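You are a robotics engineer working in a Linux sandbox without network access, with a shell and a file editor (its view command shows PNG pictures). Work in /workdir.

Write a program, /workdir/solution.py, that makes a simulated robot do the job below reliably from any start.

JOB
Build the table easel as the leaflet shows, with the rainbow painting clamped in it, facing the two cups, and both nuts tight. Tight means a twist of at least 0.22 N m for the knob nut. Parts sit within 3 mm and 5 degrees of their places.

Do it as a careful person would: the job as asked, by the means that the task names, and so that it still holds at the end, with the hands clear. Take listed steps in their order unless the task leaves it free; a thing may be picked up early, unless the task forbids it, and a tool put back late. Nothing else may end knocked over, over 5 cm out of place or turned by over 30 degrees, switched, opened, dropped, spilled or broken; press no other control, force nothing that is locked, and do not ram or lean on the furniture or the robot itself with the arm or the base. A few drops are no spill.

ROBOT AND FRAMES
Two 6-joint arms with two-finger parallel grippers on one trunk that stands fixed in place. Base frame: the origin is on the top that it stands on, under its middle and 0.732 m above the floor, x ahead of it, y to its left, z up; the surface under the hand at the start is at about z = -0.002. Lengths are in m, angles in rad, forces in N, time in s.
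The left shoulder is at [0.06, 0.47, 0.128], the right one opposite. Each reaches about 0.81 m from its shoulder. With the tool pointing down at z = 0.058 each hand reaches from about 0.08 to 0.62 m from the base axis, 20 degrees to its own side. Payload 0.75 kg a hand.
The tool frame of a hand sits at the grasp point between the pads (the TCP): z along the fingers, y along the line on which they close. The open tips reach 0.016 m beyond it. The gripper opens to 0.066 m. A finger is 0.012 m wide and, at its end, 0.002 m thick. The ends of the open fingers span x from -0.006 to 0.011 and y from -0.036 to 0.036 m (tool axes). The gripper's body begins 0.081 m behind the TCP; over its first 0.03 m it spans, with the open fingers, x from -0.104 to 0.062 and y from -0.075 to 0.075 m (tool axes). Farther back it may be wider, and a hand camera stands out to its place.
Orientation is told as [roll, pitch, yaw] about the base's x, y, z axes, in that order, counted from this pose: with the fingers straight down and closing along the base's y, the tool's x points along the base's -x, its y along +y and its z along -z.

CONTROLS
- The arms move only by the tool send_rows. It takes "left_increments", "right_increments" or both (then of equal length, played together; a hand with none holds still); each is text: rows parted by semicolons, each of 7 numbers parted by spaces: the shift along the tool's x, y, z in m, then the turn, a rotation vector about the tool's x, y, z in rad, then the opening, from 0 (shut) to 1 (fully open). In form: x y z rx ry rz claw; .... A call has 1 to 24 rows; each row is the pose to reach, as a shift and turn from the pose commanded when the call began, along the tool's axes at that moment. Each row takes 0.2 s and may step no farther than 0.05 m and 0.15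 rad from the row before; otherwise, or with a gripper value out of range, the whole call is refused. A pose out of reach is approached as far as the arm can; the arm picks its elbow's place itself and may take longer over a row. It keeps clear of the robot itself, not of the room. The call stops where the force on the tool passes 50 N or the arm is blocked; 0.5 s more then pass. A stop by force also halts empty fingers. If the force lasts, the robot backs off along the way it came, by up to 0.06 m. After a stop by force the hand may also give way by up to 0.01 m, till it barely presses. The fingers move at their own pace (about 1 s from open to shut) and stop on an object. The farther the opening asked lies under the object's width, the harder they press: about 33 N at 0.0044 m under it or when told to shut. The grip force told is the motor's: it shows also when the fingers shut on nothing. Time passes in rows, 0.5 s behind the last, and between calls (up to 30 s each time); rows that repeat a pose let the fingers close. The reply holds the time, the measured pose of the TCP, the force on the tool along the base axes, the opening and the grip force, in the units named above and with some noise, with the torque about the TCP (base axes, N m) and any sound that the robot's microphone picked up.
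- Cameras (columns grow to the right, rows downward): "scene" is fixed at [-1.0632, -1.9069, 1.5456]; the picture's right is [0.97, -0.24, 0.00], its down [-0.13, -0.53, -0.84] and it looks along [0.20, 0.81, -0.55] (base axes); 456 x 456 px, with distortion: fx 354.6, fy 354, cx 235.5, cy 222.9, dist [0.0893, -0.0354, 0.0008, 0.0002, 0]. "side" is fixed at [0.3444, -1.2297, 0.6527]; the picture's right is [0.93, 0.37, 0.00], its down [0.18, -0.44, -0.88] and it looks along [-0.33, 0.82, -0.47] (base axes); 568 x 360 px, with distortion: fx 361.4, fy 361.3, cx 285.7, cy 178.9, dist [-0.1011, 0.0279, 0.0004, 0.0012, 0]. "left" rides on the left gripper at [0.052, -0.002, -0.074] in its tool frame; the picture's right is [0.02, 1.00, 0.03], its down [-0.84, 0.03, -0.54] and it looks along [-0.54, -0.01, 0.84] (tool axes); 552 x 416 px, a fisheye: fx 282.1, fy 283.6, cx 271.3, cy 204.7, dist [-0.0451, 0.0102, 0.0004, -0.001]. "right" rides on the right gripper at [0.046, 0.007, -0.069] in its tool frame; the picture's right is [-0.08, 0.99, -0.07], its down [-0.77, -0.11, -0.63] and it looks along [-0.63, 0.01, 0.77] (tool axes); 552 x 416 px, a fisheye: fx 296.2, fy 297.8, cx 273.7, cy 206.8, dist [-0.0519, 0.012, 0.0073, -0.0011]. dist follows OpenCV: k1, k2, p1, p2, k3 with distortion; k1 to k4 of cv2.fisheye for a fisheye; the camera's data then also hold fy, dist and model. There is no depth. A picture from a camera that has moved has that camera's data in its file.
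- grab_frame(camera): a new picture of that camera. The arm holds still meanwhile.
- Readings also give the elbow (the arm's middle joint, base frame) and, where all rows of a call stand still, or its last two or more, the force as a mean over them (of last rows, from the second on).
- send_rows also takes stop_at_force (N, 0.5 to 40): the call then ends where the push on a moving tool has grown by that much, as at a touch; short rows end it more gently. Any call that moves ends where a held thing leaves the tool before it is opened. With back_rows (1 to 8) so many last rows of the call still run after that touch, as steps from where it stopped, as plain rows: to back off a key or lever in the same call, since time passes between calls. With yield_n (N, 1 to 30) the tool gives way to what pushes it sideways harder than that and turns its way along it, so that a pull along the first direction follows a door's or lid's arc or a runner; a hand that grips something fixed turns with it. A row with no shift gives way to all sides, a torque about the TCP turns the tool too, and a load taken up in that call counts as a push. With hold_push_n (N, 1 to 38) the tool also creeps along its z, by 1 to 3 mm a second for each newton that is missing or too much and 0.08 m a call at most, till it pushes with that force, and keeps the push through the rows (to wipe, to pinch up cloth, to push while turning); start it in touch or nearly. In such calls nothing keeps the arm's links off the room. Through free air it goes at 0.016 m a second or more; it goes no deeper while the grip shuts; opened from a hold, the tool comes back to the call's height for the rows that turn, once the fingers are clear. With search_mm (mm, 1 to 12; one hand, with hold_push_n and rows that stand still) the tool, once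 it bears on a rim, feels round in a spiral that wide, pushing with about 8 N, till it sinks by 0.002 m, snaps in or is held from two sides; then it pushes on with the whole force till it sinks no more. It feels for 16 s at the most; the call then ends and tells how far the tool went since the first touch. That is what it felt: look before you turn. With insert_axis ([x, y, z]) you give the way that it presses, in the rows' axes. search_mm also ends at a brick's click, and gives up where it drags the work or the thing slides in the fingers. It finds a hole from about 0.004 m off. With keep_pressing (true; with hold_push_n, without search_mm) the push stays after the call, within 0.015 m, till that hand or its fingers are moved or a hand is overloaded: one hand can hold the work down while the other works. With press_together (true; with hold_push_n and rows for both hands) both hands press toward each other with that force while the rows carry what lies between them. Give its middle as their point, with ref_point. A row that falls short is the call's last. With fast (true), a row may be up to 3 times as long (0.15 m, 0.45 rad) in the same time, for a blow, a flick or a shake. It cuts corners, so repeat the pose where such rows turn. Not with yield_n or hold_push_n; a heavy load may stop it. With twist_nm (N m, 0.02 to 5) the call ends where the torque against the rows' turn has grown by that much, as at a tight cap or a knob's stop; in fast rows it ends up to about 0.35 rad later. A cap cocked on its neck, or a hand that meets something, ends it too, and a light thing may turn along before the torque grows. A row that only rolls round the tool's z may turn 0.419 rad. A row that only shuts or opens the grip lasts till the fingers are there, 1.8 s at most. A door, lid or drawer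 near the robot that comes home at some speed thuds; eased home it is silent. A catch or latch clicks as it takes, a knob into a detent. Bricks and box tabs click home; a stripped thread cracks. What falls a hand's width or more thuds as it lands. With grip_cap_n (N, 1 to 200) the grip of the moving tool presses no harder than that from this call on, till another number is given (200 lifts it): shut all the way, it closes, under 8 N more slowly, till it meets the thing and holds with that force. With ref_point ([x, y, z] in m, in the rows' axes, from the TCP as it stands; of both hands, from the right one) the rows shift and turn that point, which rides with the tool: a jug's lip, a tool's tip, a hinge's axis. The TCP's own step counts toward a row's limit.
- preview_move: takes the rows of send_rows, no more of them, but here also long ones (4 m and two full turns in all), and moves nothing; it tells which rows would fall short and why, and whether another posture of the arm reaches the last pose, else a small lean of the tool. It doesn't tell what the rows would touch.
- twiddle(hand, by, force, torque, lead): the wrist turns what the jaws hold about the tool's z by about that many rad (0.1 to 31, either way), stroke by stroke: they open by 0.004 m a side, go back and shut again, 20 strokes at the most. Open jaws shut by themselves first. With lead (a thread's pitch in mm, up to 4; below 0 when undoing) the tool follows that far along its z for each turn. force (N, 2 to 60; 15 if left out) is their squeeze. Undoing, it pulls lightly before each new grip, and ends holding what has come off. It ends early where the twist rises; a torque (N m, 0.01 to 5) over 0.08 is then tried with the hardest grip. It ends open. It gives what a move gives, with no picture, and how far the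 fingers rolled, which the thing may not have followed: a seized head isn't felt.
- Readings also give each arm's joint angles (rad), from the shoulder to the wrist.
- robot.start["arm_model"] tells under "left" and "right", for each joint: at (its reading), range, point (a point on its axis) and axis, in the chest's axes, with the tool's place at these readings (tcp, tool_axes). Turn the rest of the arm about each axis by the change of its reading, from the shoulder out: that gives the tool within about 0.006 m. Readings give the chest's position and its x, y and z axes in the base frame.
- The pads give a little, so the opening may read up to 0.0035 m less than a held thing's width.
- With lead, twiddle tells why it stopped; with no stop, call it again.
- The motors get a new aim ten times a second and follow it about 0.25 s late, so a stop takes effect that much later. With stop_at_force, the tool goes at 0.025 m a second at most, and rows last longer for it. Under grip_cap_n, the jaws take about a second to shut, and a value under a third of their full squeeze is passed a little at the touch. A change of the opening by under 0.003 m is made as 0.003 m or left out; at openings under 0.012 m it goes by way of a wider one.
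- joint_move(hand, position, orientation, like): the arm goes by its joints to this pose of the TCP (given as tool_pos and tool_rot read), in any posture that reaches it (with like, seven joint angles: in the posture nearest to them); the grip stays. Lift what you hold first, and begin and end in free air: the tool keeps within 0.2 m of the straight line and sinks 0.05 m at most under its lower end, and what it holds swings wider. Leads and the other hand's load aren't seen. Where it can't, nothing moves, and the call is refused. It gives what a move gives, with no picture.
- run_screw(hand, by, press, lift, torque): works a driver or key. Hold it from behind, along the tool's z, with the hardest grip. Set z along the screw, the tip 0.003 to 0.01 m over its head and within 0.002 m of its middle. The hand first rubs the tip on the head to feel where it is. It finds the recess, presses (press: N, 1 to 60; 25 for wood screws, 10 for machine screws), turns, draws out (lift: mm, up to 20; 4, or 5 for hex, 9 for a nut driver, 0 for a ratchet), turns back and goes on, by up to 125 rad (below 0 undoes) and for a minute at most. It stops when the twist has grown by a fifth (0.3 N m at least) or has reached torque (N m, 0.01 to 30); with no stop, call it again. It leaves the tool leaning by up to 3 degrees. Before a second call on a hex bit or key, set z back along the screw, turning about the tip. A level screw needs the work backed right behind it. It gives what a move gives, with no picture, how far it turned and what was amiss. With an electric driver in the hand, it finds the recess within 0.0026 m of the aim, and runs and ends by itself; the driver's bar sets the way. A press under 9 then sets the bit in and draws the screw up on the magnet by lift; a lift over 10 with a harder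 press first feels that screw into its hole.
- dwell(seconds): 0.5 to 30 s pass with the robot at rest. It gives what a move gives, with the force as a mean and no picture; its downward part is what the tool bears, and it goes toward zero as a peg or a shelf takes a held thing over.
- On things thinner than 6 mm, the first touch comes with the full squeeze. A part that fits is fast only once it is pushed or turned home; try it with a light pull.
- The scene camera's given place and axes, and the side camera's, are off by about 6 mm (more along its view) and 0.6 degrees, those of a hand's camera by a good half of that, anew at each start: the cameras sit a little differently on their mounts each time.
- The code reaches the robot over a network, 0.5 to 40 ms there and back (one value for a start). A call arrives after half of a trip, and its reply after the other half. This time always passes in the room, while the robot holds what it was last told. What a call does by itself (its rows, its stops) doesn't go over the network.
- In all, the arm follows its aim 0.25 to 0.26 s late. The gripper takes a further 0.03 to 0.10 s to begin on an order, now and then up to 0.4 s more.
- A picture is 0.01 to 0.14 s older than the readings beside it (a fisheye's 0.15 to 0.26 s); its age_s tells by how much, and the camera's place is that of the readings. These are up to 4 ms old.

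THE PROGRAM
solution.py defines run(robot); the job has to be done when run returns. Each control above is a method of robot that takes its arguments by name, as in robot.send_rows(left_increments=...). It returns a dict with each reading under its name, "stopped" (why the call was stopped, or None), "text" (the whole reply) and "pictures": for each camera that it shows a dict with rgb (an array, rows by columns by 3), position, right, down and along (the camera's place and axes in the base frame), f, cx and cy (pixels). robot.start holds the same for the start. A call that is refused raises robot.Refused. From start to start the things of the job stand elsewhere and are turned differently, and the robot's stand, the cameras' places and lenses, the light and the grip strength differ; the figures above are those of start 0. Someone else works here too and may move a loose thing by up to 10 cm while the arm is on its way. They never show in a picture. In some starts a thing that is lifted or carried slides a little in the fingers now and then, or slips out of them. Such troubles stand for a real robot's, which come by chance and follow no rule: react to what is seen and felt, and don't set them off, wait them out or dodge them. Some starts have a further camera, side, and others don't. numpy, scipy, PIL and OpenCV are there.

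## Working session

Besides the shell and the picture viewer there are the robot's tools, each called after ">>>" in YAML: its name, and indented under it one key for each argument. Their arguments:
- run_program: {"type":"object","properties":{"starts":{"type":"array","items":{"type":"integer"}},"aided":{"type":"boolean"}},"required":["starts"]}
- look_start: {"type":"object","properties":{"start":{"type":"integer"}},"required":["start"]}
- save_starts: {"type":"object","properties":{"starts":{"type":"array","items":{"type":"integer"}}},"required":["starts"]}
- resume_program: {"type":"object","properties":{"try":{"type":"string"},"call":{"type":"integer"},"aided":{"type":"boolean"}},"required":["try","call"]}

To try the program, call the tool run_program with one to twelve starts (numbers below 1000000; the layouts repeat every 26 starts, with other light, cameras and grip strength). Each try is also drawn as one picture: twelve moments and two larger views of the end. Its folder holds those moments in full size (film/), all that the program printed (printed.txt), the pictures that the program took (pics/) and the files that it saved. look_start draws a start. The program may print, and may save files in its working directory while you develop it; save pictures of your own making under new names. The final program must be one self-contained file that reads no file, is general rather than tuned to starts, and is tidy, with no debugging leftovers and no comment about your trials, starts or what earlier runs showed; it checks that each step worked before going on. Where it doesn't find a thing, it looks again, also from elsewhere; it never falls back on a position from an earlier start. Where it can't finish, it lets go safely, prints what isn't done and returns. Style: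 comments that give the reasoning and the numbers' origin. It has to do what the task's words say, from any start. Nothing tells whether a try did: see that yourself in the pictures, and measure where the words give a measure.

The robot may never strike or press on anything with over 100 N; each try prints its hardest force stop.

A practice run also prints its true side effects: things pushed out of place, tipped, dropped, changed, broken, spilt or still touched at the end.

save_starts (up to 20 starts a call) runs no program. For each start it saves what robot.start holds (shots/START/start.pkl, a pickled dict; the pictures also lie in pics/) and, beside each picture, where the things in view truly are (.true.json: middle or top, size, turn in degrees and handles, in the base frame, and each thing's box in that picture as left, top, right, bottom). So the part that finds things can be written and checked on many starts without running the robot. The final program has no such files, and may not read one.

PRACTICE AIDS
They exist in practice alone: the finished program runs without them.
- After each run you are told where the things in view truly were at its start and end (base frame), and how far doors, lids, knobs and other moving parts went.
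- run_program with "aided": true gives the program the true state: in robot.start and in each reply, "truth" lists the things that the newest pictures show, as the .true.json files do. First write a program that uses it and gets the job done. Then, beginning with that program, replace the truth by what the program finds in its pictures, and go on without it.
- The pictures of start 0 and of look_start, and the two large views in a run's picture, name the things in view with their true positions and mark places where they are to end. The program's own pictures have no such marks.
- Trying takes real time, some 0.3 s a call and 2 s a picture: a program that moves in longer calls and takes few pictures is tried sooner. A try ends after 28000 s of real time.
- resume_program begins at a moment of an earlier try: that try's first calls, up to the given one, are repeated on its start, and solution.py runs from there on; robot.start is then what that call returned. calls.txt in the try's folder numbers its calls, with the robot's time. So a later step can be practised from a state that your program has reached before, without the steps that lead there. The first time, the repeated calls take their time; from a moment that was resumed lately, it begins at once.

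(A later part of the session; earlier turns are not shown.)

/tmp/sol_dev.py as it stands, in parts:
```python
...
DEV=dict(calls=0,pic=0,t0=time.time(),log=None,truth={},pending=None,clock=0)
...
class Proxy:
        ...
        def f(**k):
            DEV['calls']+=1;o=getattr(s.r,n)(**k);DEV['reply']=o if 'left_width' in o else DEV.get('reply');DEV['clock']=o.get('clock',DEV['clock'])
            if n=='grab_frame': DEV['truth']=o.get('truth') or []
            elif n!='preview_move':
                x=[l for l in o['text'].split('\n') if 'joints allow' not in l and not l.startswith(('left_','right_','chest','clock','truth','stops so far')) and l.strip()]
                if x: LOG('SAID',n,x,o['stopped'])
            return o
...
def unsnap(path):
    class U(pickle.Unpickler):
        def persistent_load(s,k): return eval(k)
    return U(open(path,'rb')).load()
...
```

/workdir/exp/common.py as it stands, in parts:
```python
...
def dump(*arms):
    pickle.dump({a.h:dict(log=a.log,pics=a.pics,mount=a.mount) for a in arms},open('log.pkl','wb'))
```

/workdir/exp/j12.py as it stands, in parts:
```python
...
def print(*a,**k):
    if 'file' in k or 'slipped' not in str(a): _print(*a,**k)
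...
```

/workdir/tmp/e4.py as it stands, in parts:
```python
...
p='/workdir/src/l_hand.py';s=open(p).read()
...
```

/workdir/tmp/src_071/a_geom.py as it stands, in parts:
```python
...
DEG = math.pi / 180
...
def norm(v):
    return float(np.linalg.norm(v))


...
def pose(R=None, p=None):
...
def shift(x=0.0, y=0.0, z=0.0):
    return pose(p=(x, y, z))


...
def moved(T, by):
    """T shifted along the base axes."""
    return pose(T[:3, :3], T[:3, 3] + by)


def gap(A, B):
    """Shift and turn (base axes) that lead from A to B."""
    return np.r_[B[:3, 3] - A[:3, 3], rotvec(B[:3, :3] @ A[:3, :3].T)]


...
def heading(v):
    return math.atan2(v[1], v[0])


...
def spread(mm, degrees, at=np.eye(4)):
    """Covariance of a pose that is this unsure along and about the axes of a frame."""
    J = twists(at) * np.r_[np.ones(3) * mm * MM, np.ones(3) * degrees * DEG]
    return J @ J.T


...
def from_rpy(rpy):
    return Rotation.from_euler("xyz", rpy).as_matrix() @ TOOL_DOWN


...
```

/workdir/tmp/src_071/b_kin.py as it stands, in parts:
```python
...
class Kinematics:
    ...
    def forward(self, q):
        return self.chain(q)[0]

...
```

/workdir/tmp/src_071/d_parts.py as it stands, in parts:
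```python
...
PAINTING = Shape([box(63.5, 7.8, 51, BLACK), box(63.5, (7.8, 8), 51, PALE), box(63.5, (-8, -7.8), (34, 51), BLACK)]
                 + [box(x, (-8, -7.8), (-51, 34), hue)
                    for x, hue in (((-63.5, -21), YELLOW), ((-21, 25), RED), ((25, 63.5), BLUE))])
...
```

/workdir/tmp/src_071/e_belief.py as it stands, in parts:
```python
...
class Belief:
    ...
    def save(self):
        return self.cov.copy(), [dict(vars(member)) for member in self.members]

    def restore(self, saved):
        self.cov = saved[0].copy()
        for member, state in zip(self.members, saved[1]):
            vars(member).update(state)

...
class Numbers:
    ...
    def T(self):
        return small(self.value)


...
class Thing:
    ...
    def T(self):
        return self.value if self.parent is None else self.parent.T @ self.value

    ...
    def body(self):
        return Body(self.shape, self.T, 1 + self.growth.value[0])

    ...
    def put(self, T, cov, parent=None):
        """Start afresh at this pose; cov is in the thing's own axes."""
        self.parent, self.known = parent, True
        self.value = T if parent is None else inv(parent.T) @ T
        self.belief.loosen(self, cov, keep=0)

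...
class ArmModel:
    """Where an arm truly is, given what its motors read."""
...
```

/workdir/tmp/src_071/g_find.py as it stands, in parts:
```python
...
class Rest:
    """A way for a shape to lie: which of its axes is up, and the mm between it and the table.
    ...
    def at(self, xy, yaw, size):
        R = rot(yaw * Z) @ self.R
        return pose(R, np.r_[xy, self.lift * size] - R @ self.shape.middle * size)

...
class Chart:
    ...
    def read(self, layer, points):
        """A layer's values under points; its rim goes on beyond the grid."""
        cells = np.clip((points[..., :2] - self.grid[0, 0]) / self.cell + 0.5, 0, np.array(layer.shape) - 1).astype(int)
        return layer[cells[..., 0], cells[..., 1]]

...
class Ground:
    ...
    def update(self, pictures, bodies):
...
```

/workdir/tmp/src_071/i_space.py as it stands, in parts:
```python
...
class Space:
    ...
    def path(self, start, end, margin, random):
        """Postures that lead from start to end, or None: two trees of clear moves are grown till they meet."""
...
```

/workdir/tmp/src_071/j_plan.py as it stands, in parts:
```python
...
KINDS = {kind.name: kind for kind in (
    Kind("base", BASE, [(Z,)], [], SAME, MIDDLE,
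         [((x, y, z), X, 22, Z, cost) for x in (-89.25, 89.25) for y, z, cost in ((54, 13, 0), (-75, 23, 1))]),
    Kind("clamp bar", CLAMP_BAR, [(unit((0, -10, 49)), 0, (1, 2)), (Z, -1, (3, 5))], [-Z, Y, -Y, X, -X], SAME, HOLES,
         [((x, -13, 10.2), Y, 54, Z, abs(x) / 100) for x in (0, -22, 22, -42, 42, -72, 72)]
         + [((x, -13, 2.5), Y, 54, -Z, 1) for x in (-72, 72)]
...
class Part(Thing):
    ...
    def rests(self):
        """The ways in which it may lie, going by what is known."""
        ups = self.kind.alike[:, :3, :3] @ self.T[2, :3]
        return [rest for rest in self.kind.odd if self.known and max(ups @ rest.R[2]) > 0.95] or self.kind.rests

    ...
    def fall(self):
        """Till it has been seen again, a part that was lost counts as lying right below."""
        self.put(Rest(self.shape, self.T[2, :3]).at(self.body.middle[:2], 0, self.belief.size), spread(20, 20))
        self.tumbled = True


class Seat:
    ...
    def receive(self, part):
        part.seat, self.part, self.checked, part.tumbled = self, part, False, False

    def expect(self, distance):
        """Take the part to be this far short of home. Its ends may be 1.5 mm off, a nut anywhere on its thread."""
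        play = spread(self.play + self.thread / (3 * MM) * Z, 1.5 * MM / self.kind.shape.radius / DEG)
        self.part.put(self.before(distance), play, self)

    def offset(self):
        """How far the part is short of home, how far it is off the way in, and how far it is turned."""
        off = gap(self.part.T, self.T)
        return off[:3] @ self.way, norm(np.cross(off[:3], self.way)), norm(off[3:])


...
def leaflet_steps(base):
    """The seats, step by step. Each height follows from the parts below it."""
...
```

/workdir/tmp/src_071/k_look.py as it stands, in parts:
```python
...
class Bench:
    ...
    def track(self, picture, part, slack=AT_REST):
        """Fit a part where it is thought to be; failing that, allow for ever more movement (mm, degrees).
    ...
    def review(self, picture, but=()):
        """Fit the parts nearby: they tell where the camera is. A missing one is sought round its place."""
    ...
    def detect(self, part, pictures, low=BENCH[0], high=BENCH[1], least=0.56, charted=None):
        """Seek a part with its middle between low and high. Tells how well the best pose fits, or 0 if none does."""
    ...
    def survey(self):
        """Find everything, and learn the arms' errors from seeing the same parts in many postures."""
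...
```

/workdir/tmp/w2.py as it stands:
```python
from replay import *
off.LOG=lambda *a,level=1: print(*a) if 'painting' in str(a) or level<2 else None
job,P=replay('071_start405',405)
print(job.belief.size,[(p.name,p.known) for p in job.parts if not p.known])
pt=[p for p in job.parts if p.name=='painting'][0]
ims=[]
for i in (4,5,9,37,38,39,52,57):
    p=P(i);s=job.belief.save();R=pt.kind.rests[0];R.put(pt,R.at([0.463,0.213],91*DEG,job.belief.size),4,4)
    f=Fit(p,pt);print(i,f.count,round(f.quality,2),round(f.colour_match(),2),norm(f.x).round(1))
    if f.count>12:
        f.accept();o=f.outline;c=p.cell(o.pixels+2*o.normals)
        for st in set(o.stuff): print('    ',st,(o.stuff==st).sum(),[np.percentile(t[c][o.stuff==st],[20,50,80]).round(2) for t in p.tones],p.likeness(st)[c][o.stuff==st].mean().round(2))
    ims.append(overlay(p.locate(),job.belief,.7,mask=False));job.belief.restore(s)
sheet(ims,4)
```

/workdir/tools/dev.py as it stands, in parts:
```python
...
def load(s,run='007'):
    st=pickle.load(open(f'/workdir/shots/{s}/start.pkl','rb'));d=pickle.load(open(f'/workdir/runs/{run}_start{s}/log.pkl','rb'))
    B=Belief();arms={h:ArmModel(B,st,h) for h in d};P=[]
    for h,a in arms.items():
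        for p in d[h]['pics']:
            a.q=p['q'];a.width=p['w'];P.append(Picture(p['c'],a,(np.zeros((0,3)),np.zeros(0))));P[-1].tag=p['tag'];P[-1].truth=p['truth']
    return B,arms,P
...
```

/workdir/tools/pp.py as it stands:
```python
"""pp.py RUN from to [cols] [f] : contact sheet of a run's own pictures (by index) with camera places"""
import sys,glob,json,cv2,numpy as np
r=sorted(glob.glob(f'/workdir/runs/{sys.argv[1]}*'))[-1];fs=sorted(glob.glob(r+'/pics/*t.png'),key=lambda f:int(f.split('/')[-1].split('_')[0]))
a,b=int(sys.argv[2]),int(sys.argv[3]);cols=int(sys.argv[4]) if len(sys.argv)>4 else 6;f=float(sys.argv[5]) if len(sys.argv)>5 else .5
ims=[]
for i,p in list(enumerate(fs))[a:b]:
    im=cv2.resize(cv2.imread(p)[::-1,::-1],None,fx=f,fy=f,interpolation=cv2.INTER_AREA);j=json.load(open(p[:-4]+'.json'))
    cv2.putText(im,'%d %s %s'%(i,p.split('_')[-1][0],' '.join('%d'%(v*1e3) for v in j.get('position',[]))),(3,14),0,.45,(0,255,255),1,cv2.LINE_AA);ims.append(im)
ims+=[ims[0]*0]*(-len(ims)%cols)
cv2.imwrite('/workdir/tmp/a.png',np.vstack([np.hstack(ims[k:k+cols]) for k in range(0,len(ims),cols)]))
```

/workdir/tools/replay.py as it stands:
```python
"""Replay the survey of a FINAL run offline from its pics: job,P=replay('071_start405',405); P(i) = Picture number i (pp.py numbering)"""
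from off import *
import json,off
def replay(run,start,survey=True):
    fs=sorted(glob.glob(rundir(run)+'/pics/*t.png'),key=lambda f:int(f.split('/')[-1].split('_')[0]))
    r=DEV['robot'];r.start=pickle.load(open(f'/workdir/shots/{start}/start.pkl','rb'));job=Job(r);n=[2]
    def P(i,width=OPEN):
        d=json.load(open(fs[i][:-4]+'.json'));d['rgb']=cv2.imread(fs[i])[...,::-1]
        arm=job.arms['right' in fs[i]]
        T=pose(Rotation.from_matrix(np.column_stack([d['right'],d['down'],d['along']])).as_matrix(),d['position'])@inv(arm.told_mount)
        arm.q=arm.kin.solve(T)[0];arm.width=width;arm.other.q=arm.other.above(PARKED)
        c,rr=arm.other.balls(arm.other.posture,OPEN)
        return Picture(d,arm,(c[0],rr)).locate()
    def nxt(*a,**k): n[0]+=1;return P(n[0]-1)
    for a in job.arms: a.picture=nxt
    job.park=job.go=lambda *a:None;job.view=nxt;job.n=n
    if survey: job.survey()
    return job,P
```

```bash
cd /workdir && cat >> tools/replay.py <<'EOF'
def cached(run,start,fresh=False):
    job,P=replay(run,start,False);f=f'/workdir/tmp/rep{start}.pkl'
    keep=lambda:(job.belief,job.ground,job.parts,job.arms)
    G={id(v):k for k,v in vars(off).items() if isinstance(v,Shape)};G.update({id(v):'KINDS[%r]'%k for k,v in KINDS.items()})
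    class W(pickle.Pickler):
        def persistent_id(s,o):
            if isinstance(o,Fake): return 'DEV["robot"]'
            if callable(o) and getattr(o,'__name__','')=='nxt': return 'None'
            if isinstance(o,type) and vars(off).get(o.__name__) is o: return o.__name__
            return G.get(id(o))
    if fresh or not os.path.exists(f):
        job.survey();job.ground.chart.pictures=[];W(open(f,'wb')).dump(keep())
    job.belief,job.ground,job.parts,job.arms=unsnap(f);job.base=job.parts[0]
    job.steps=leaflet_steps(job.base);job.seats=[s for v in job.steps.values() for s in v]
    return job,P
EOF
python3 - <<'EOF'
s=open('/workdir/tmp/w2.py').read()
s=s.replace("job,P=replay(","job,P=cached(").replace("norm(f.x).round(1)","round(norm(f.x),1)").replace("'painting' in str(a) or level<2","1")
s=s.replace("pt=[p","for p in job.parts: print(p.name,(p.body.middle*1e3).round(),round(heading(p.T[:3,0])/DEG))\nfor a in job.arms: print(a.offset.value*1e3,a.bracket.value*1e3,a.foot.value*1e3)\nprint(job.belief.stand.value*1e3)\npt=[p").replace("R.at([0.463,0.213],91*DEG,job.belief.size)","pt.T")
open('/workdir/tmp/w2.py','w').write(s)
EOF
tools/py tmp/w2.py > tmp/o.txt; grep -v "cand\|  fit" tmp/o.txt; grep "base cand" tmp/o.txt; grep "  fit" tmp/o.txt | awk '{printf "%s; ", $0}' | sed 's/  fit //g' | cut -c1-2500
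```

```text
leaflet [0.82] [ 0.48 -0.15 -1.71  1.05]
leaflet [0.32] [ 0.65  0.98 -1.51  0.96]
1.0412874932737672 []
base [238. -15.  18.] -87
clamp bar [  87. -278.    7.] 133
ledge [ 260. -306.   17.] -111
painting [479. 203.  57.] 90
upright [338. 254.  26.] -160
upright [389. 244.  26.] -157
foot rail [ 308. -586.    9.] -6
head rail [ 321. -493.    6.] 1
nut [459.  53.   7.] 0
nut [279. 404.   7.] 0
cup [ 288. -416.   15.] 0
cup [ 456. -414.   16.] 0
peg [183. 322.  17.] -111
peg [167. 237.  17.] -103
[-11.33  -1.69  -0.13 -15.34 -68.05  39.55] [-2.34  3.45 -4.18 -4.05 -0.99 -0.16] [-0.18  1.41  0.39  1.02  6.74  0.  ]
[-13.72  -2.93  10.64  -3.9  -10.89 -42.65] [ 2.51 -0.27  6.73 -1.42 -0.09  4.9 ] [-0.42 -1.22  0.12  0.07 -3.28  0.  ]
[0.   0.   8.18 0.46 0.67 0.  ]
4 133 0.89 0.99 1.8
     8 55 [array([-0.79, -0.71, -0.2 ]), array([0.02, 0.07, 0.11]), array([0.04, 0.07, 0.1 ])] 0.87
     4 78 [array([-0.96, -0.93, -0.9 ]), array([-0.05, -0.04, -0.04]), array([-0.1 , -0.09, -0.08])] 1.0
5 24 0.93 0.96 0.6
     8 24 [array([-0.77, -0.74, -0.72]), array([0.09, 0.1 , 0.11]), array([0.08, 0.09, 0.1 ])] 0.86
9 133 0.92 0.94 0.5
     8 43 [array([-0.49, -0.44, -0.13]), array([0.01, 0.02, 0.02]), array([0.04, 0.04, 0.04])] 1.0
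     4 90 [array([-1.06, -0.89, -0.85]), array([-0.05, -0.04, -0.03]), array([-0.09, -0.08, -0.07])] 1.0
37 215 0.51 0.34 3.8
     8 87 [array([-0.89, -0.84, -0.82]), array([-0.06, -0.06, -0.05]), array([-0.13, -0.12, -0.12])] 0.49
     4 128 [array([-1.05, -0.84, -0.14]), array([-0.02,  0.01,  0.08]), array([-0.11, -0.  ,  0.07])] 0.66
38 271 0.43 0.85 4.2
     3 14 [array([-1.05, -0.95, -0.9 ]), array([0.65, 0.94, 1.02]), array([-0.43, -0.3 , -0.22])] 1.0
     4 78 [array([-1.08, -1.04, -0.58]), array([-0.06, -0.05, -0.01]), array([-0.12, -0.1 , -0.03])] 0.81
     6 52 [array([-0.6 , -0.32,  0.08]), array([-0.25,  0.  ,  0.16]), array([-0.  ,  0.41,  0.92])] 0.53
     7 40 [array([-0.53, -0.44, -0.4 ]), array([-0.69, -0.68, -0.53]), array([-0.47, -0.46, -0.41])] 0.94
     10 87 [array([-1.3 , -1.27, -1.14]), array([-0.05, -0.04, -0.02]), array([-0.1 , -0.09, -0.08])] 0.7
39 274 0.17 0.11 2.2
     8 90 [array([-1.32, -1.01, -0.81]), array([-0.05,  0.  ,  0.02]), array([-0.11, -0.04, -0.  ])] 0.3
     10 48 [array([0.  , 0.02, 0.02]), array([-0.09, -0.01,  0.  ]), array([-0.08, -0.02, -0.  ])] 0.7
     4 136 [array([-1.4 , -0.08, -0.  ]), array([-0.  ,  0.01,  0.02]), array([-0.  ,  0.  ,  0.01])] 0.33
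52 236 0.29 0.24 1.3
     8 110 [array([-0.89, -0.39, -0.29]), array([-0.05,  0.02,  0.03]), array([-0.11,  0.01,  0.04])] 0.72
     10 2 [array([-0.07, -0.05, -0.02]), array([-0.03, -0.03, -0.03]), array([-0.02, -0.02, -0.01])] 0.7
     4 124 [array([-0.6 , -0.11, -0.03]), array([-0.03,  0.01,  0.02]), array([-0.03,  0.  ,  0.01])] 0.28
57 217 0.58 0.78 5.1
     3 19 [array([-1.07, -0.9 , -0.8 ]), array([0.6 , 0.67, 0.93]), array([-0.48, -0.42, -0.25])] 1.0
     4 136 [array([-1.35, -1.3 , -0.57]), array([-0.06, -0.03,  0.06]), array([-0.12, -0.1 , -0.  ])] 0.6
     6 46 [array([-0.67, -0.34, -0.  ]), array([-0.27, -0.  ,  0.16]), array([0.01, 0.52, 0.94])] 0.62
     7 16 [array([-1.2 , -0.89, -0.62]), array([-0.61, -0.27,  0.31]), array([-0.57, -0.46, -0.45])] 0.96
base cand 0.85 [238. -16.  18.] -86 0.92
base cand 0.83 [244. -28.  18.] -86 0.92
base cand 0.82 [232. -22.  18.] -86 0.91
base cand 0.66 [220. -34.  18.] 88 0.41
base cand 0.65 [244.  38.  18.] -86 0.91
base cand 0.64 [190. -28.  18.] 93 0.22
base cand 0.64 [238.  32.  18.] -86 0.91
base cand 0.6 [280. -16.  18.] 93 0.34
base 0.1 659 0.88 1.7; clamp bar 0.1 163 0.97 0.7; base 0.1 489 0.97 1.2; upright 0.1 93 0.93 0.8; cup 0.1 34 0.95 1.3; base 0.1 542 0.92 2.9; clamp bar 0.1 97 0.98 0.7; peg 0.1 24 0.75 0.9; peg 3 24 0.72 0.6; peg 0.1 25 0.69 0.6; peg 3 28 0.62 0.8; base 0.1 629 0.89 1.5; ledge 0.1 215 0.91 1.0; upright 0.1 48 0.81 0.3; upright 0.1 63 0.89 1.1; foot rail 0.1 77 0.75 0.8; foot rail 3 80 0.73 0.7; head rail 0.1 50 0.92 0.3; nut 0.1 39 0.98 0.2; cup 0.1 20 0.88 0.1; cup 0.1 33 1.0 0.3; base 0.1 696 0.82 0.8; nut 0.1 40 0.96 0.4; nut 0.1 27 0.88 0.4; peg 0.1 20 0.61 0.5; peg 3 18 0.57 0.4; peg 0.1 22 0.66 0.6; peg 3 21 0.66 0.4; base 0.1 512 0.97 0.9; nut 0.1 45 0.98 0.3; peg 0.1 31 0.76 0.9; peg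 3 30 0.76 0.7; base 0.1 564 0.88 1.3; clamp bar 0.1 181 0.96 1.1; ledge 0.1 206 0.98 1.2; foot rail 0.1 69 0.94 1.3; head rail 0.1 96 0.96 0.3; cup 0.1 46 0.79 0.6; cup 3 46 0.81 0.8; base 0.1 577 0.89 1.5; painting 0.1 49 0.11 0.7; painting 3 45 0.43 2.2; upright 0.1 92 0.81 0.3; upright 0.1 110 0.89 0.8; nut 0.1 38 0.94 0.8; nut 0.1 26 0.88 0.6; peg 0.1 17 0.93 0.3; 
```

View /workdir/tmp/a.png

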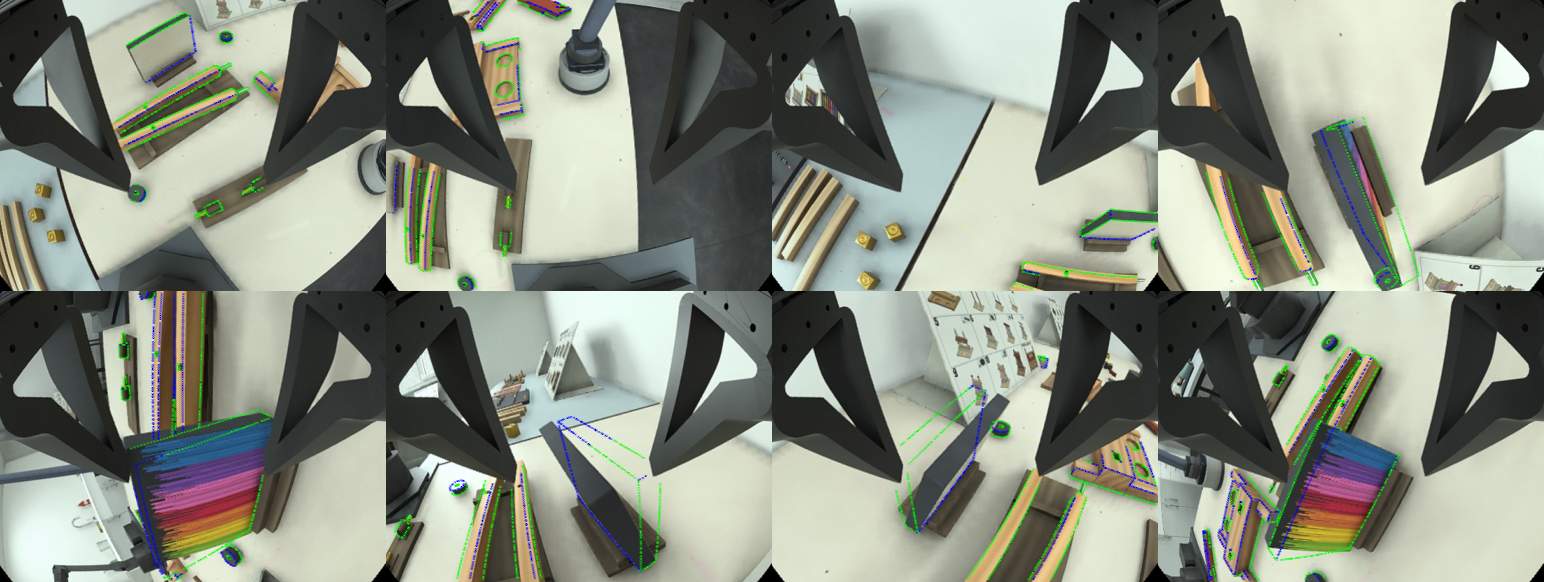

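```bash
cd /workdir && sed -n 1,45p src/b_kin.py; cat > tmp/w3.py <<'EOF'
from replay import *
for s in (405,403,15,13,0):
    st=pickle.load(open(f'/workdir/shots/{s}/start.pkl','rb'));b=Belief()
    for side in('left','right'):
        a=ArmModel(b,st,side);print(s,side,a.kin.shoulder*1e3,gap(a.kin.forward(a.q),pose(from_rpy(st[side+'_tool_rot']),st[side+'_tool_pos']))*1e3,a.told_mount[:3,3]*1e3,st['pictures'][side]['f'])
EOF
tools/py tmp/w3.py
```

```text
# ----------------------------------------------------------------------------
# Kinematics
# ----------------------------------------------------------------------------

class Kinematics:
    """Closed-form model of one arm, measured off robot.start["arm_model"].

    Angles q are the six true joints, all counted as on the right arm (the left
    is its mirror image): waist, shoulder, elbow, forearm roll, wrist pitch, roll.
    """

    JOINTS = [0, 1, 3, 4, 5, 6]          # the third of the seven readings is rigid

    def __init__(self, model, chest):
        point, axis = np.array(model["point"]), np.array(model["axis"])
        mirror = np.sign(axis[0, 2])
        self.sign = np.array([mirror, 1, 1, mirror, 1, mirror])
        self.shoulder = point[1] + chest
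        upper, fore = point[3] - point[1], point[5] - point[3]
        self.upper, self.fore = norm(upper), norm(fore)
        self.hand = norm(model["tcp"] - point[5])
        self.low, self.high = np.array(model["range"])[self.JOINTS].T
        q = self.from_reading(model["at"])
        out = np.array([math.cos(q[0]), math.sin(q[0]), 0])
        self.bend = math.atan2(upper @ out, upper[2]) - q[1]    # the upper arm is cranked

    def from_reading(self, angles):
        return np.array(angles)[self.JOINTS] * self.sign

    def to_reading(self, q):
        return np.insert(q * self.sign, 2, 0.0).tolist()

    def chain(self, q):
        """Tool pose, elbow, wrist and the six axes, for one posture or a stack of them."""
        def about(axis, angle):
            return rots(np.multiply.outer(angle, axis))

        q = np.asarray(q).T
        waist = about(Z, q[0])
        elbow = self.shoulder + waist @ about(Y, q[1] + self.bend) @ Z * self.upper
        fore = waist @ about(Y, q[1] + q[2])
        wrist = elbow + fore @ Z * self.fore
        rolled = fore @ about(Z, q[3])
405 left [ 60.1 470.  128. ] [-0.14 -0.22  0.39 -0.12  0.15 -0.17] [ 49.64   2.04 -70.29] 307.7
405 right [  60.1 -470.   128. ] [ 0.37  0.1  -0.13  1.33 -1.85 -0.9 ] [ 45.44  -4.   -68.01] 316.2
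403 left [ 60.  469.7 128. ] [-0.01  0.43  0.52 -0.93 -0.09 -0.13] [ 49.66  -6.37 -72.25] 299.5
403 right [  60.  -470.3  128. ] [-0.09  0.21  0.19  1.53  0.12 -1.88] [ 55.67   3.41 -74.29] 293.2
15 left [ 60. 470. 128.] [ 0.22 -0.42 -0.25 -0.45 -0.74 -0.14] [ 54.     1.19 -71.34] 295.9
15 right [  60. -470.  128.] [-0.59 -0.18  0.18 -0.41  0.47 -0.88] [ 48.85   7.11 -71.85] 279.4
13 left [ 59.9 469.9 127.7] [-0.17 -0.02  0.11  0.86  0.85 -0.13] [ 50.33  -8.9  -70.98] 314.8
13 right [  59.9 -470.1  127.7] [ 0.47 -0.13  0.63 -0.59 -3.25 -0.04] [ 47.51  -1.96 -71.62] 306.1
0 left [ 60.  469.9 128. ] [ 0.09 -0.66  0.12 -0.62 -1.41 -1.13] [ 52.84  -2.04 -74.41] 282.1
0 right [  60.  -470.1  128. ] [ 0.35  0.07  0.24  1.43 -1.5  -1.44] [ 46.27   5.8  -68.97] 296.2
```

```bash
cd /workdir && sed -i 's/arm.q=arm.kin.solve(T)\[0\];/arm.q=arm.kin.solve(T)[0]+DEV.get("noise",lambda:0)();/' tools/replay.py && cat > tmp/w4.py <<'EOF'
from replay import *
rng=np.random.default_rng(int(sys.argv[1]));DEV['noise']=lambda:rng.uniform(-1,1,6)*7e-4
off.LOG=lambda *a,level=1: print(*a) if a[0] in('painting','leaflet','missing') else None
job,P=replay('071_start405',405)
print(job.belief.size,[(p.name,p.known and (p.body.middle*1e3).round().tolist()) for p in job.parts[:5]])
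EOF
for i in 1 3; do tools/py tmp/w4.py $i > tmp/o$i.txt & tools/py tmp/w4.py $((i+1)) > tmp/o$((i+1)).txt; wait; done; for i in 1 2 3 4; do head -8 tmp/o$i.txt; tail -1 tmp/o$i.txt; done; cat src/i_space.py | sed -n 1,70p; tools/py tools/pp.py 071_start403 150 178 7 0.42
```

```text
leaflet [0.82] [ 0.48 -0.15 -1.71  1.05]
leaflet [0.31] [ 0.65  0.99 -1.51  0.98]
painting cand 0.68 [480. 203.  56.] -89 0.27
painting cand 0.68 [480. 200.  56.] 89 0.83
painting cand 0.67 [ 280. -738.   56.] -97 0.01
painting cand 0.66 [330. 793.  56.] -8 -0.18
painting cand 0.55 [ 268. -760.   10.] 85 0.3
painting cand 0.54 [ 273. -752.   26.] -97 0.18
1.0410287343552735 [('base', [238.0, -16.0, 18.0]), ('clamp bar', [87.0, -278.0, 7.0]), ('ledge', [260.0, -306.0, 17.0]), ('painting', [478.0, 203.0, 57.0]), ('upright', [338.0, 254.0, 26.0])]
leaflet [0.82] [ 0.48 -0.14 -1.71  1.04]
leaflet [0.32] [ 0.65  0.98 -1.51  1.  ]
painting cand 0.68 [480. 203.  56.] -89 0.27
painting cand 0.67 [480. 203.  56.] 89 0.83
painting cand 0.65 [ 280. -738.   56.] -97 0.02
painting cand 0.65 [330. 793.  56.] -8 -0.18
painting cand 0.55 [ 268. -762.   10.] 85 0.31
painting cand 0.55 [ 410. -287.   10.] 85 0.35
1.0412156678642392 [('base', [238.0, -16.0, 18.0]), ('clamp bar', [87.0, -279.0, 7.0]), ('ledge', [260.0, -306.0, 17.0]), ('painting', [478.0, 204.0, 58.0]), ('upright', [338.0, 254.0, 26.0])]
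leaflet [0.82] [ 0.48 -0.15 -1.72  1.04]
leaflet [0.32] [ 0.65  0.98 -1.51  1.  ]
painting cand 0.68 [480. 203.  56.] -89 0.27
painting cand 0.67 [480. 200.  56.] 93 0.83
painting cand 0.66 [ 280. -738.   56.] -97 -0.02
painting cand 0.65 [333. 790.  56.] -8 -0.18
painting cand 0.55 [ 265. -760.   10.] 82 0.31
painting cand 0.54 [ 273. -752.   26.] -97 0.21
1.0408574101131793 [('base', [238.0, -15.0, 18.0]), ('clamp bar', [87.0, -278.0, 7.0]), ('ledge', [260.0, -306.0, 17.0]), ('painting', [478.0, 203.0, 57.0]), ('upright', [338.0, 255.0, 26.0])]
leaflet [0.82] [ 0.48 -0.15 -1.73  1.04]
leaflet [0.32] [ 0.65  0.98 -1.51  1.  ]
painting cand 0.71 [480. 200.  56.] 89 0.83
painting cand 0.71 [480. 200.  56.] -89 0.27
painting cand 0.66 [330. 793.  56.] -8 -0.18
painting cand 0.65 [ 280. -738.   56.] -97 -0.03
painting cand 0.56 [ 268. -760.   10.] 85 0.3
painting cand 0.55 [ 273. -752.   26.] -97 0.19
1.0410220786374074 [('base', [237.0, -16.0, 18.0]), ('clamp bar', [87.0, -278.0, 7.0]), ('ledge', [259.0, -306.0, 17.0]), ('painting', [478.0, 203.0, 57.0]), ('upright', [338.0, 254.0, 26.0])]


# ----------------------------------------------------------------------------
# Keeping clear of things
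# ----------------------------------------------------------------------------

# The robot's own fixed parts, measured in the pictures (mm).
ARM_PLATE = Shape([box((-115, 105), 105, (0, 3)), rod(0, [(0, 103), (9, 103)], sides=12)], step=1)
ARM_COLUMN = Shape([rod(0, [(0, 80), (165, 70)], sides=12)], step=1)
MAST = Shape([rod(0, [(0, 58), (135, 45)], sides=12), rod((-10, 0, 0), [(135, 35), (900, 35)], sides=12),
              box((-600, -20), 60, (0, 900))], step=1)      # the robot lets no hand pass behind it
BOARD_TOP = 20 * MM       # the boards and stands that the parts come on are no higher


class Space:
    """What one arm has to keep clear of, as things stand now."""

    FAR = 0.04       # greater distances aren't worked out

    def __init__(self, arm, ground, but=(), other_arm=True):
        self.arm, self.ground = arm, ground
        self.bodies = arm.belief.bodies(but=[arm.load, *but])
        self.other = arm.other.balls(arm.other.posture, arm.other.width) if other_arm else None
        self.load = np.zeros((0, 3))
        if arm.load and arm.load not in but:
            self.load = apply(arm.load.value, arm.load.shape.sparse * arm.belief.size)

    def clearance(self, postures, width=None, reaching_in=False):
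        """The least gap for each posture. Fingers that reach in for a part may come down beside or over its board."""
        centres, radii = self.arm.balls(postures, self.arm.width if width is None else width)
        T = self.arm.root @ self.arm.kin.forward(np.atleast_2d(postures))
        centres = np.concatenate([self.load @ T[:, :3, :3].transpose(0, 2, 1) + T[:, None, :3, 3], centres], 1)
        radii = np.r_[np.zeros(len(self.load)), radii]
        small = len(self.load) + 2 * len(FINGER_BALLS)
        radii[small:] += 3 * MM       # the hand's body and the links are known less well than the fingers
        gaps = np.hypot(np.maximum(centres[..., 2] - BOARD_TOP, 0),
                        self.ground.chart.read(self.ground.clutter, centres))
        if reaching_in:
            gaps[:, :small] = 1
        elif len(self.load):      # a load isn't carried out over the floor
            gaps[:, 0] = np.minimum(gaps[:, 0], centres[:, :len(self.load), 0].min(1) - BENCH[0, 0])
        gaps = np.minimum(gaps, centres[..., 2])
        for body in self.bodies:
            local = body.local(centres)
            near = np.maximum(body.shape.low - local, local - body.shape.high).max(2) < radii + self.FAR
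            if body.shape is ARM_COLUMN:
                near[:, -8:] = False       # the upper arm is joined to it
            if near.any():
                gaps[near] = np.minimum(gaps[near], body.shape.distance(local[near]) * body.size)
        if self.other:
            apart = cdist(centres.reshape(-1, 3), self.other[0][0]) - self.other[1] - 10 * MM
            gaps = np.minimum(gaps, apart.min(1).reshape(gaps.shape))
        gaps = np.minimum((gaps - radii).min(1), self.FAR)
        return gaps if reaching_in else np.minimum(gaps, 20 * MM + self.arm.kin.elbow_room(T) / 6)

    def path(self, start, end, margin, random):
        """Postures that lead from start to end, or None: two trees of clear moves are grown till they meet."""
        at_ends = self.clearance([start, end]) - 1 * MM

        def toward(a, b):
            """The farthest posture to which the straight way from a to b is clear."""
            postures = np.linspace(a, b, 2 + int(travel(a, b) / 0.008))
            # Near ends that are tight, the margin may build up gradually.
            need = np.minimum(at_ends[0] + 0.1 * travel(start, postures), at_ends[1] + 0.1 * travel(end, postures))
            for k in range(0, len(postures), 30):
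                blocked = self.clearance(postures[k:k + 30]) < np.minimum(need[k:k + 30], margin)
                if blocked.any():
                    return postures[int(0.8 * (k + blocked.argmax()))]
            return b
```

View /workdir/tmp/a.png

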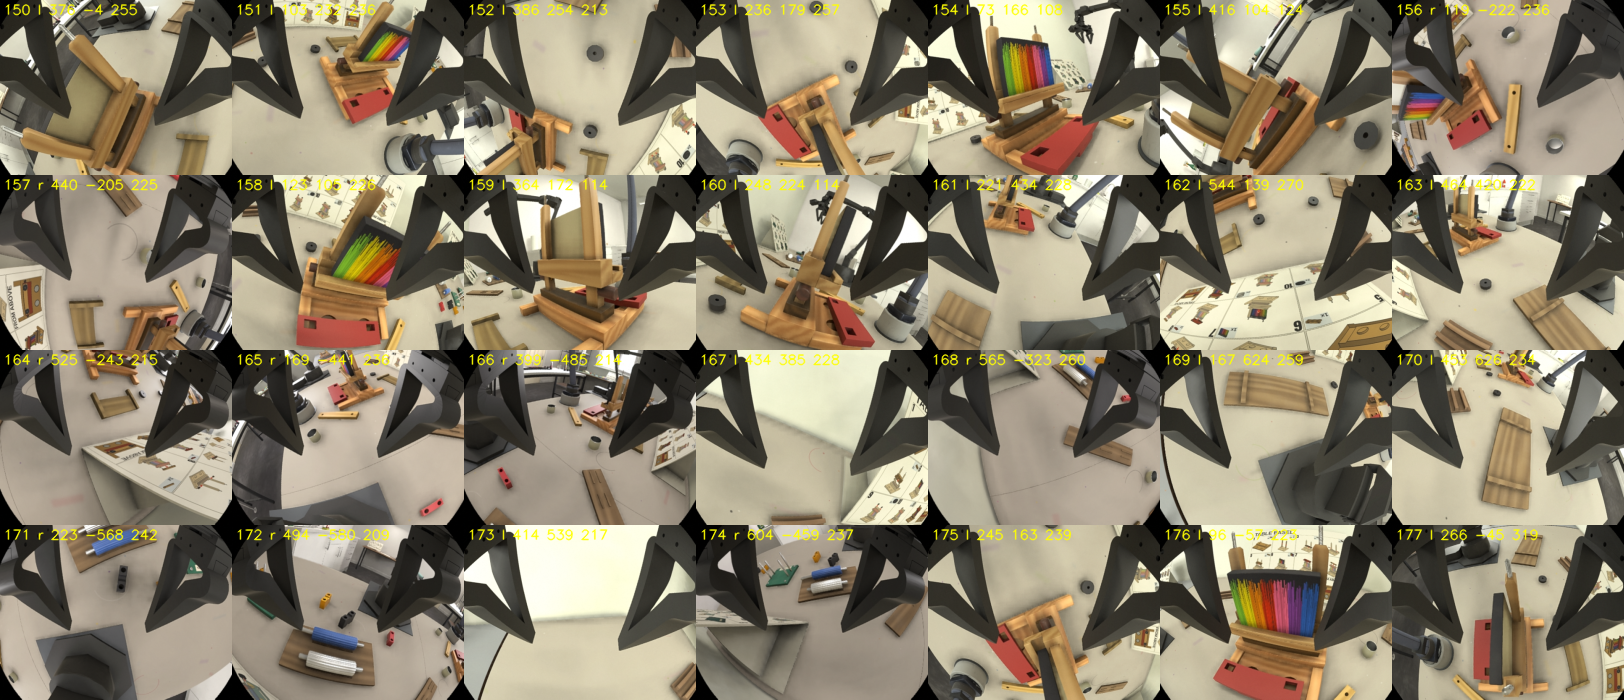

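```bash
cd /workdir && cat > tmp/w5.py <<'EOF'
from replay import *
job,P=cached('071_start403',403)
print([(p.name) for p in job.parts if not p.known])
for p in job.parts[1:]: p.known=False
R=job.base.kind.rests[0];R.put(job.base,R.at([0.23,0.005],-89*DEG,job.belief.size),8,3)
for n in ('upright','foot rail','peg','ledge','painting'):
    for s,p in zip(job.steps[n],[p for p in job.parts if p.name==n]): s.receive(p);s.expect(0)
for i in range(136,150):
    p=P(i);print(i,round(job.track(p,job.base) or 0,2),end='; ')
print()
for i in [148,149,150,151,152,153,154,155,156,157,158,159,160,175,176,177]:
    p=P(i);job.review(p,but=[job.base]);q=job.track(p,job.base) or 0
    s=job.belief.save();o=[]
    for d in ([.015,0,0],[0,.02,0],[0,.04,0],[.03,.03,0]):
        job.base.value=moved(job.base.value,np.array(d));o.append(job.track(p,job.base) or 0);job.belief.restore(s)
    print(i,round(q,2),np.array(o))
c=job.parts[1];c.known=True;c.put(shift(.2,0,.1),spread(1,1));c.fall()
off.LOG=lambda *a,level=1: print(*a) if level<2 or (a[1]=='cand' and a[-1]>.45) else None
for i in (151,153,158,176):
    s=job.belief.save();print(i,job.detect(c,[P(i)],np.array([-.05,-.25]),np.array([.45,.25]),.5),c.body.middle*1e3,c.T[2,:3]);job.belief.restore(s)
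EOF
cat > tmp/w6.py <<'EOF'
from replay import *
job,P=cached('071_start405',405)
pt=job.parts[3];pt.tumbled=True
pt.kind.propped.append(Rest(PAINTING,Z,5,(4,12)))
off.LOG=lambda *a,level=1: print(*a) if level<2 or (a[1]=='cand' and a[-1]>.4) else None
for ids in ((37,38,39),(57,56,52),(52,39,38)):
    pt.known=False;ps=[P(i) for i in ids]
    for p in ps: job.review(p)
    m=np.array([.47,.2]);s=job.belief.save();print(ids,job.detect(pt,ps,m-.05,m+.05,.58,1),pt.body.middle*1e3,pt.T[2,:3]);job.belief.restore(s)
EOF
tools/py tmp/w6.py > tmp/o2.txt 2>&1 & tools/py tmp/w5.py; wait; cat tmp/o2.txt
```

```text
[]
136 0.8; 137 0.84; 138 0.55; 139 0.72; 140 0; 141 0; 142 0; 143 0.75; 144 0; 145 0.87; 146 0; 147 0; 148 0.5; 149 0.4; 
148 0.51 [0.19 0.22 0.1  0.09]
149 0.39 [0.25 0.15 0.07 0.16]
150 0.89 [0.52 0.36 0.21 0.01]
151 0.4 [0.24 0.14 0.04 0.1 ]
152 0.59 [0.38 0.31 0.14 0.07]
153 0.49 [0.21 0.2  0.05 0.15]
154 0.26 [0.23 0.11 0.07 0.07]
155 0.67 [0.49 0.41 0.33 0.11]
156 0.55 [0.31 0.19 0.09 0.09]
157 0.76 [0.6  0.36 0.19 0.14]
158 0.45 [0.25 0.21 0.07 0.23]
159 0.52 [0.31 0.27 0.11 0.07]
160 0.45 [0.18 0.24 0.13 0.13]
175 0.5 [0.2  0.21 0.08 0.11]
176 0.39 [0.23 0.16 0.08 0.12]
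177 0.5 [0.09 0.17 0.09 0.03]
clamp bar cand 0.52 [166.  26.  19.] 93 0.56
clamp bar cand 0.39 [159.  51.  19.] -86 0.62
151 0.6183844771763125 [159.72  31.52  29.13] [-0.1   0.01  0.99]
clamp bar cand 0.58 [163.  19.  19.] 93 0.55
153 0.5539175144285278 [164.59  20.21  21.54] [ 0.03 -0.05  1.  ]
clamp bar cand 0.74 [162.  21.  19.] -89 0.82
clamp bar cand 0.7 [152.  74.  79.] -178 0.53
clamp bar cand 0.68 [143.  74.  79.] 0 0.55
clamp bar cand 0.63 [166.  19.  19.] 93 0.56
clamp bar cand 0.59 [163.  19.   9.] 93 0.5
158 0.8231061211632782 [162.9   19.14  19.12] [-0.04  0.01  1.  ]
clamp bar cand 0.65 [162.  21.  19.] -89 0.87
176 0.8718961863906967 [162.37  18.36  18.71] [-0.04  0.    1.  ]
missing nut 0.26 True [0. 0.]
(37, 38, 39) 0 [478.62 202.78  56.69] [-0.   -0.02  1.  ]
missing nut 0.22 True [0. 0.]
painting cand 0.79 [446. 208.  58.] 90 0.48
painting cand 0.75 [453. 211.  56.] 90 0.44
(57, 56, 52) 0 [478.65 202.87  56.59] [-0.   -0.02  1.  ]
painting cand 0.67 [446. 206.  56.] 90 0.41
painting cand 0.61 [443. 208.  58.] 86 0.5
(52, 39, 38) 0 [478.6  202.85  56.51] [-0.   -0.02  1.  ]
```

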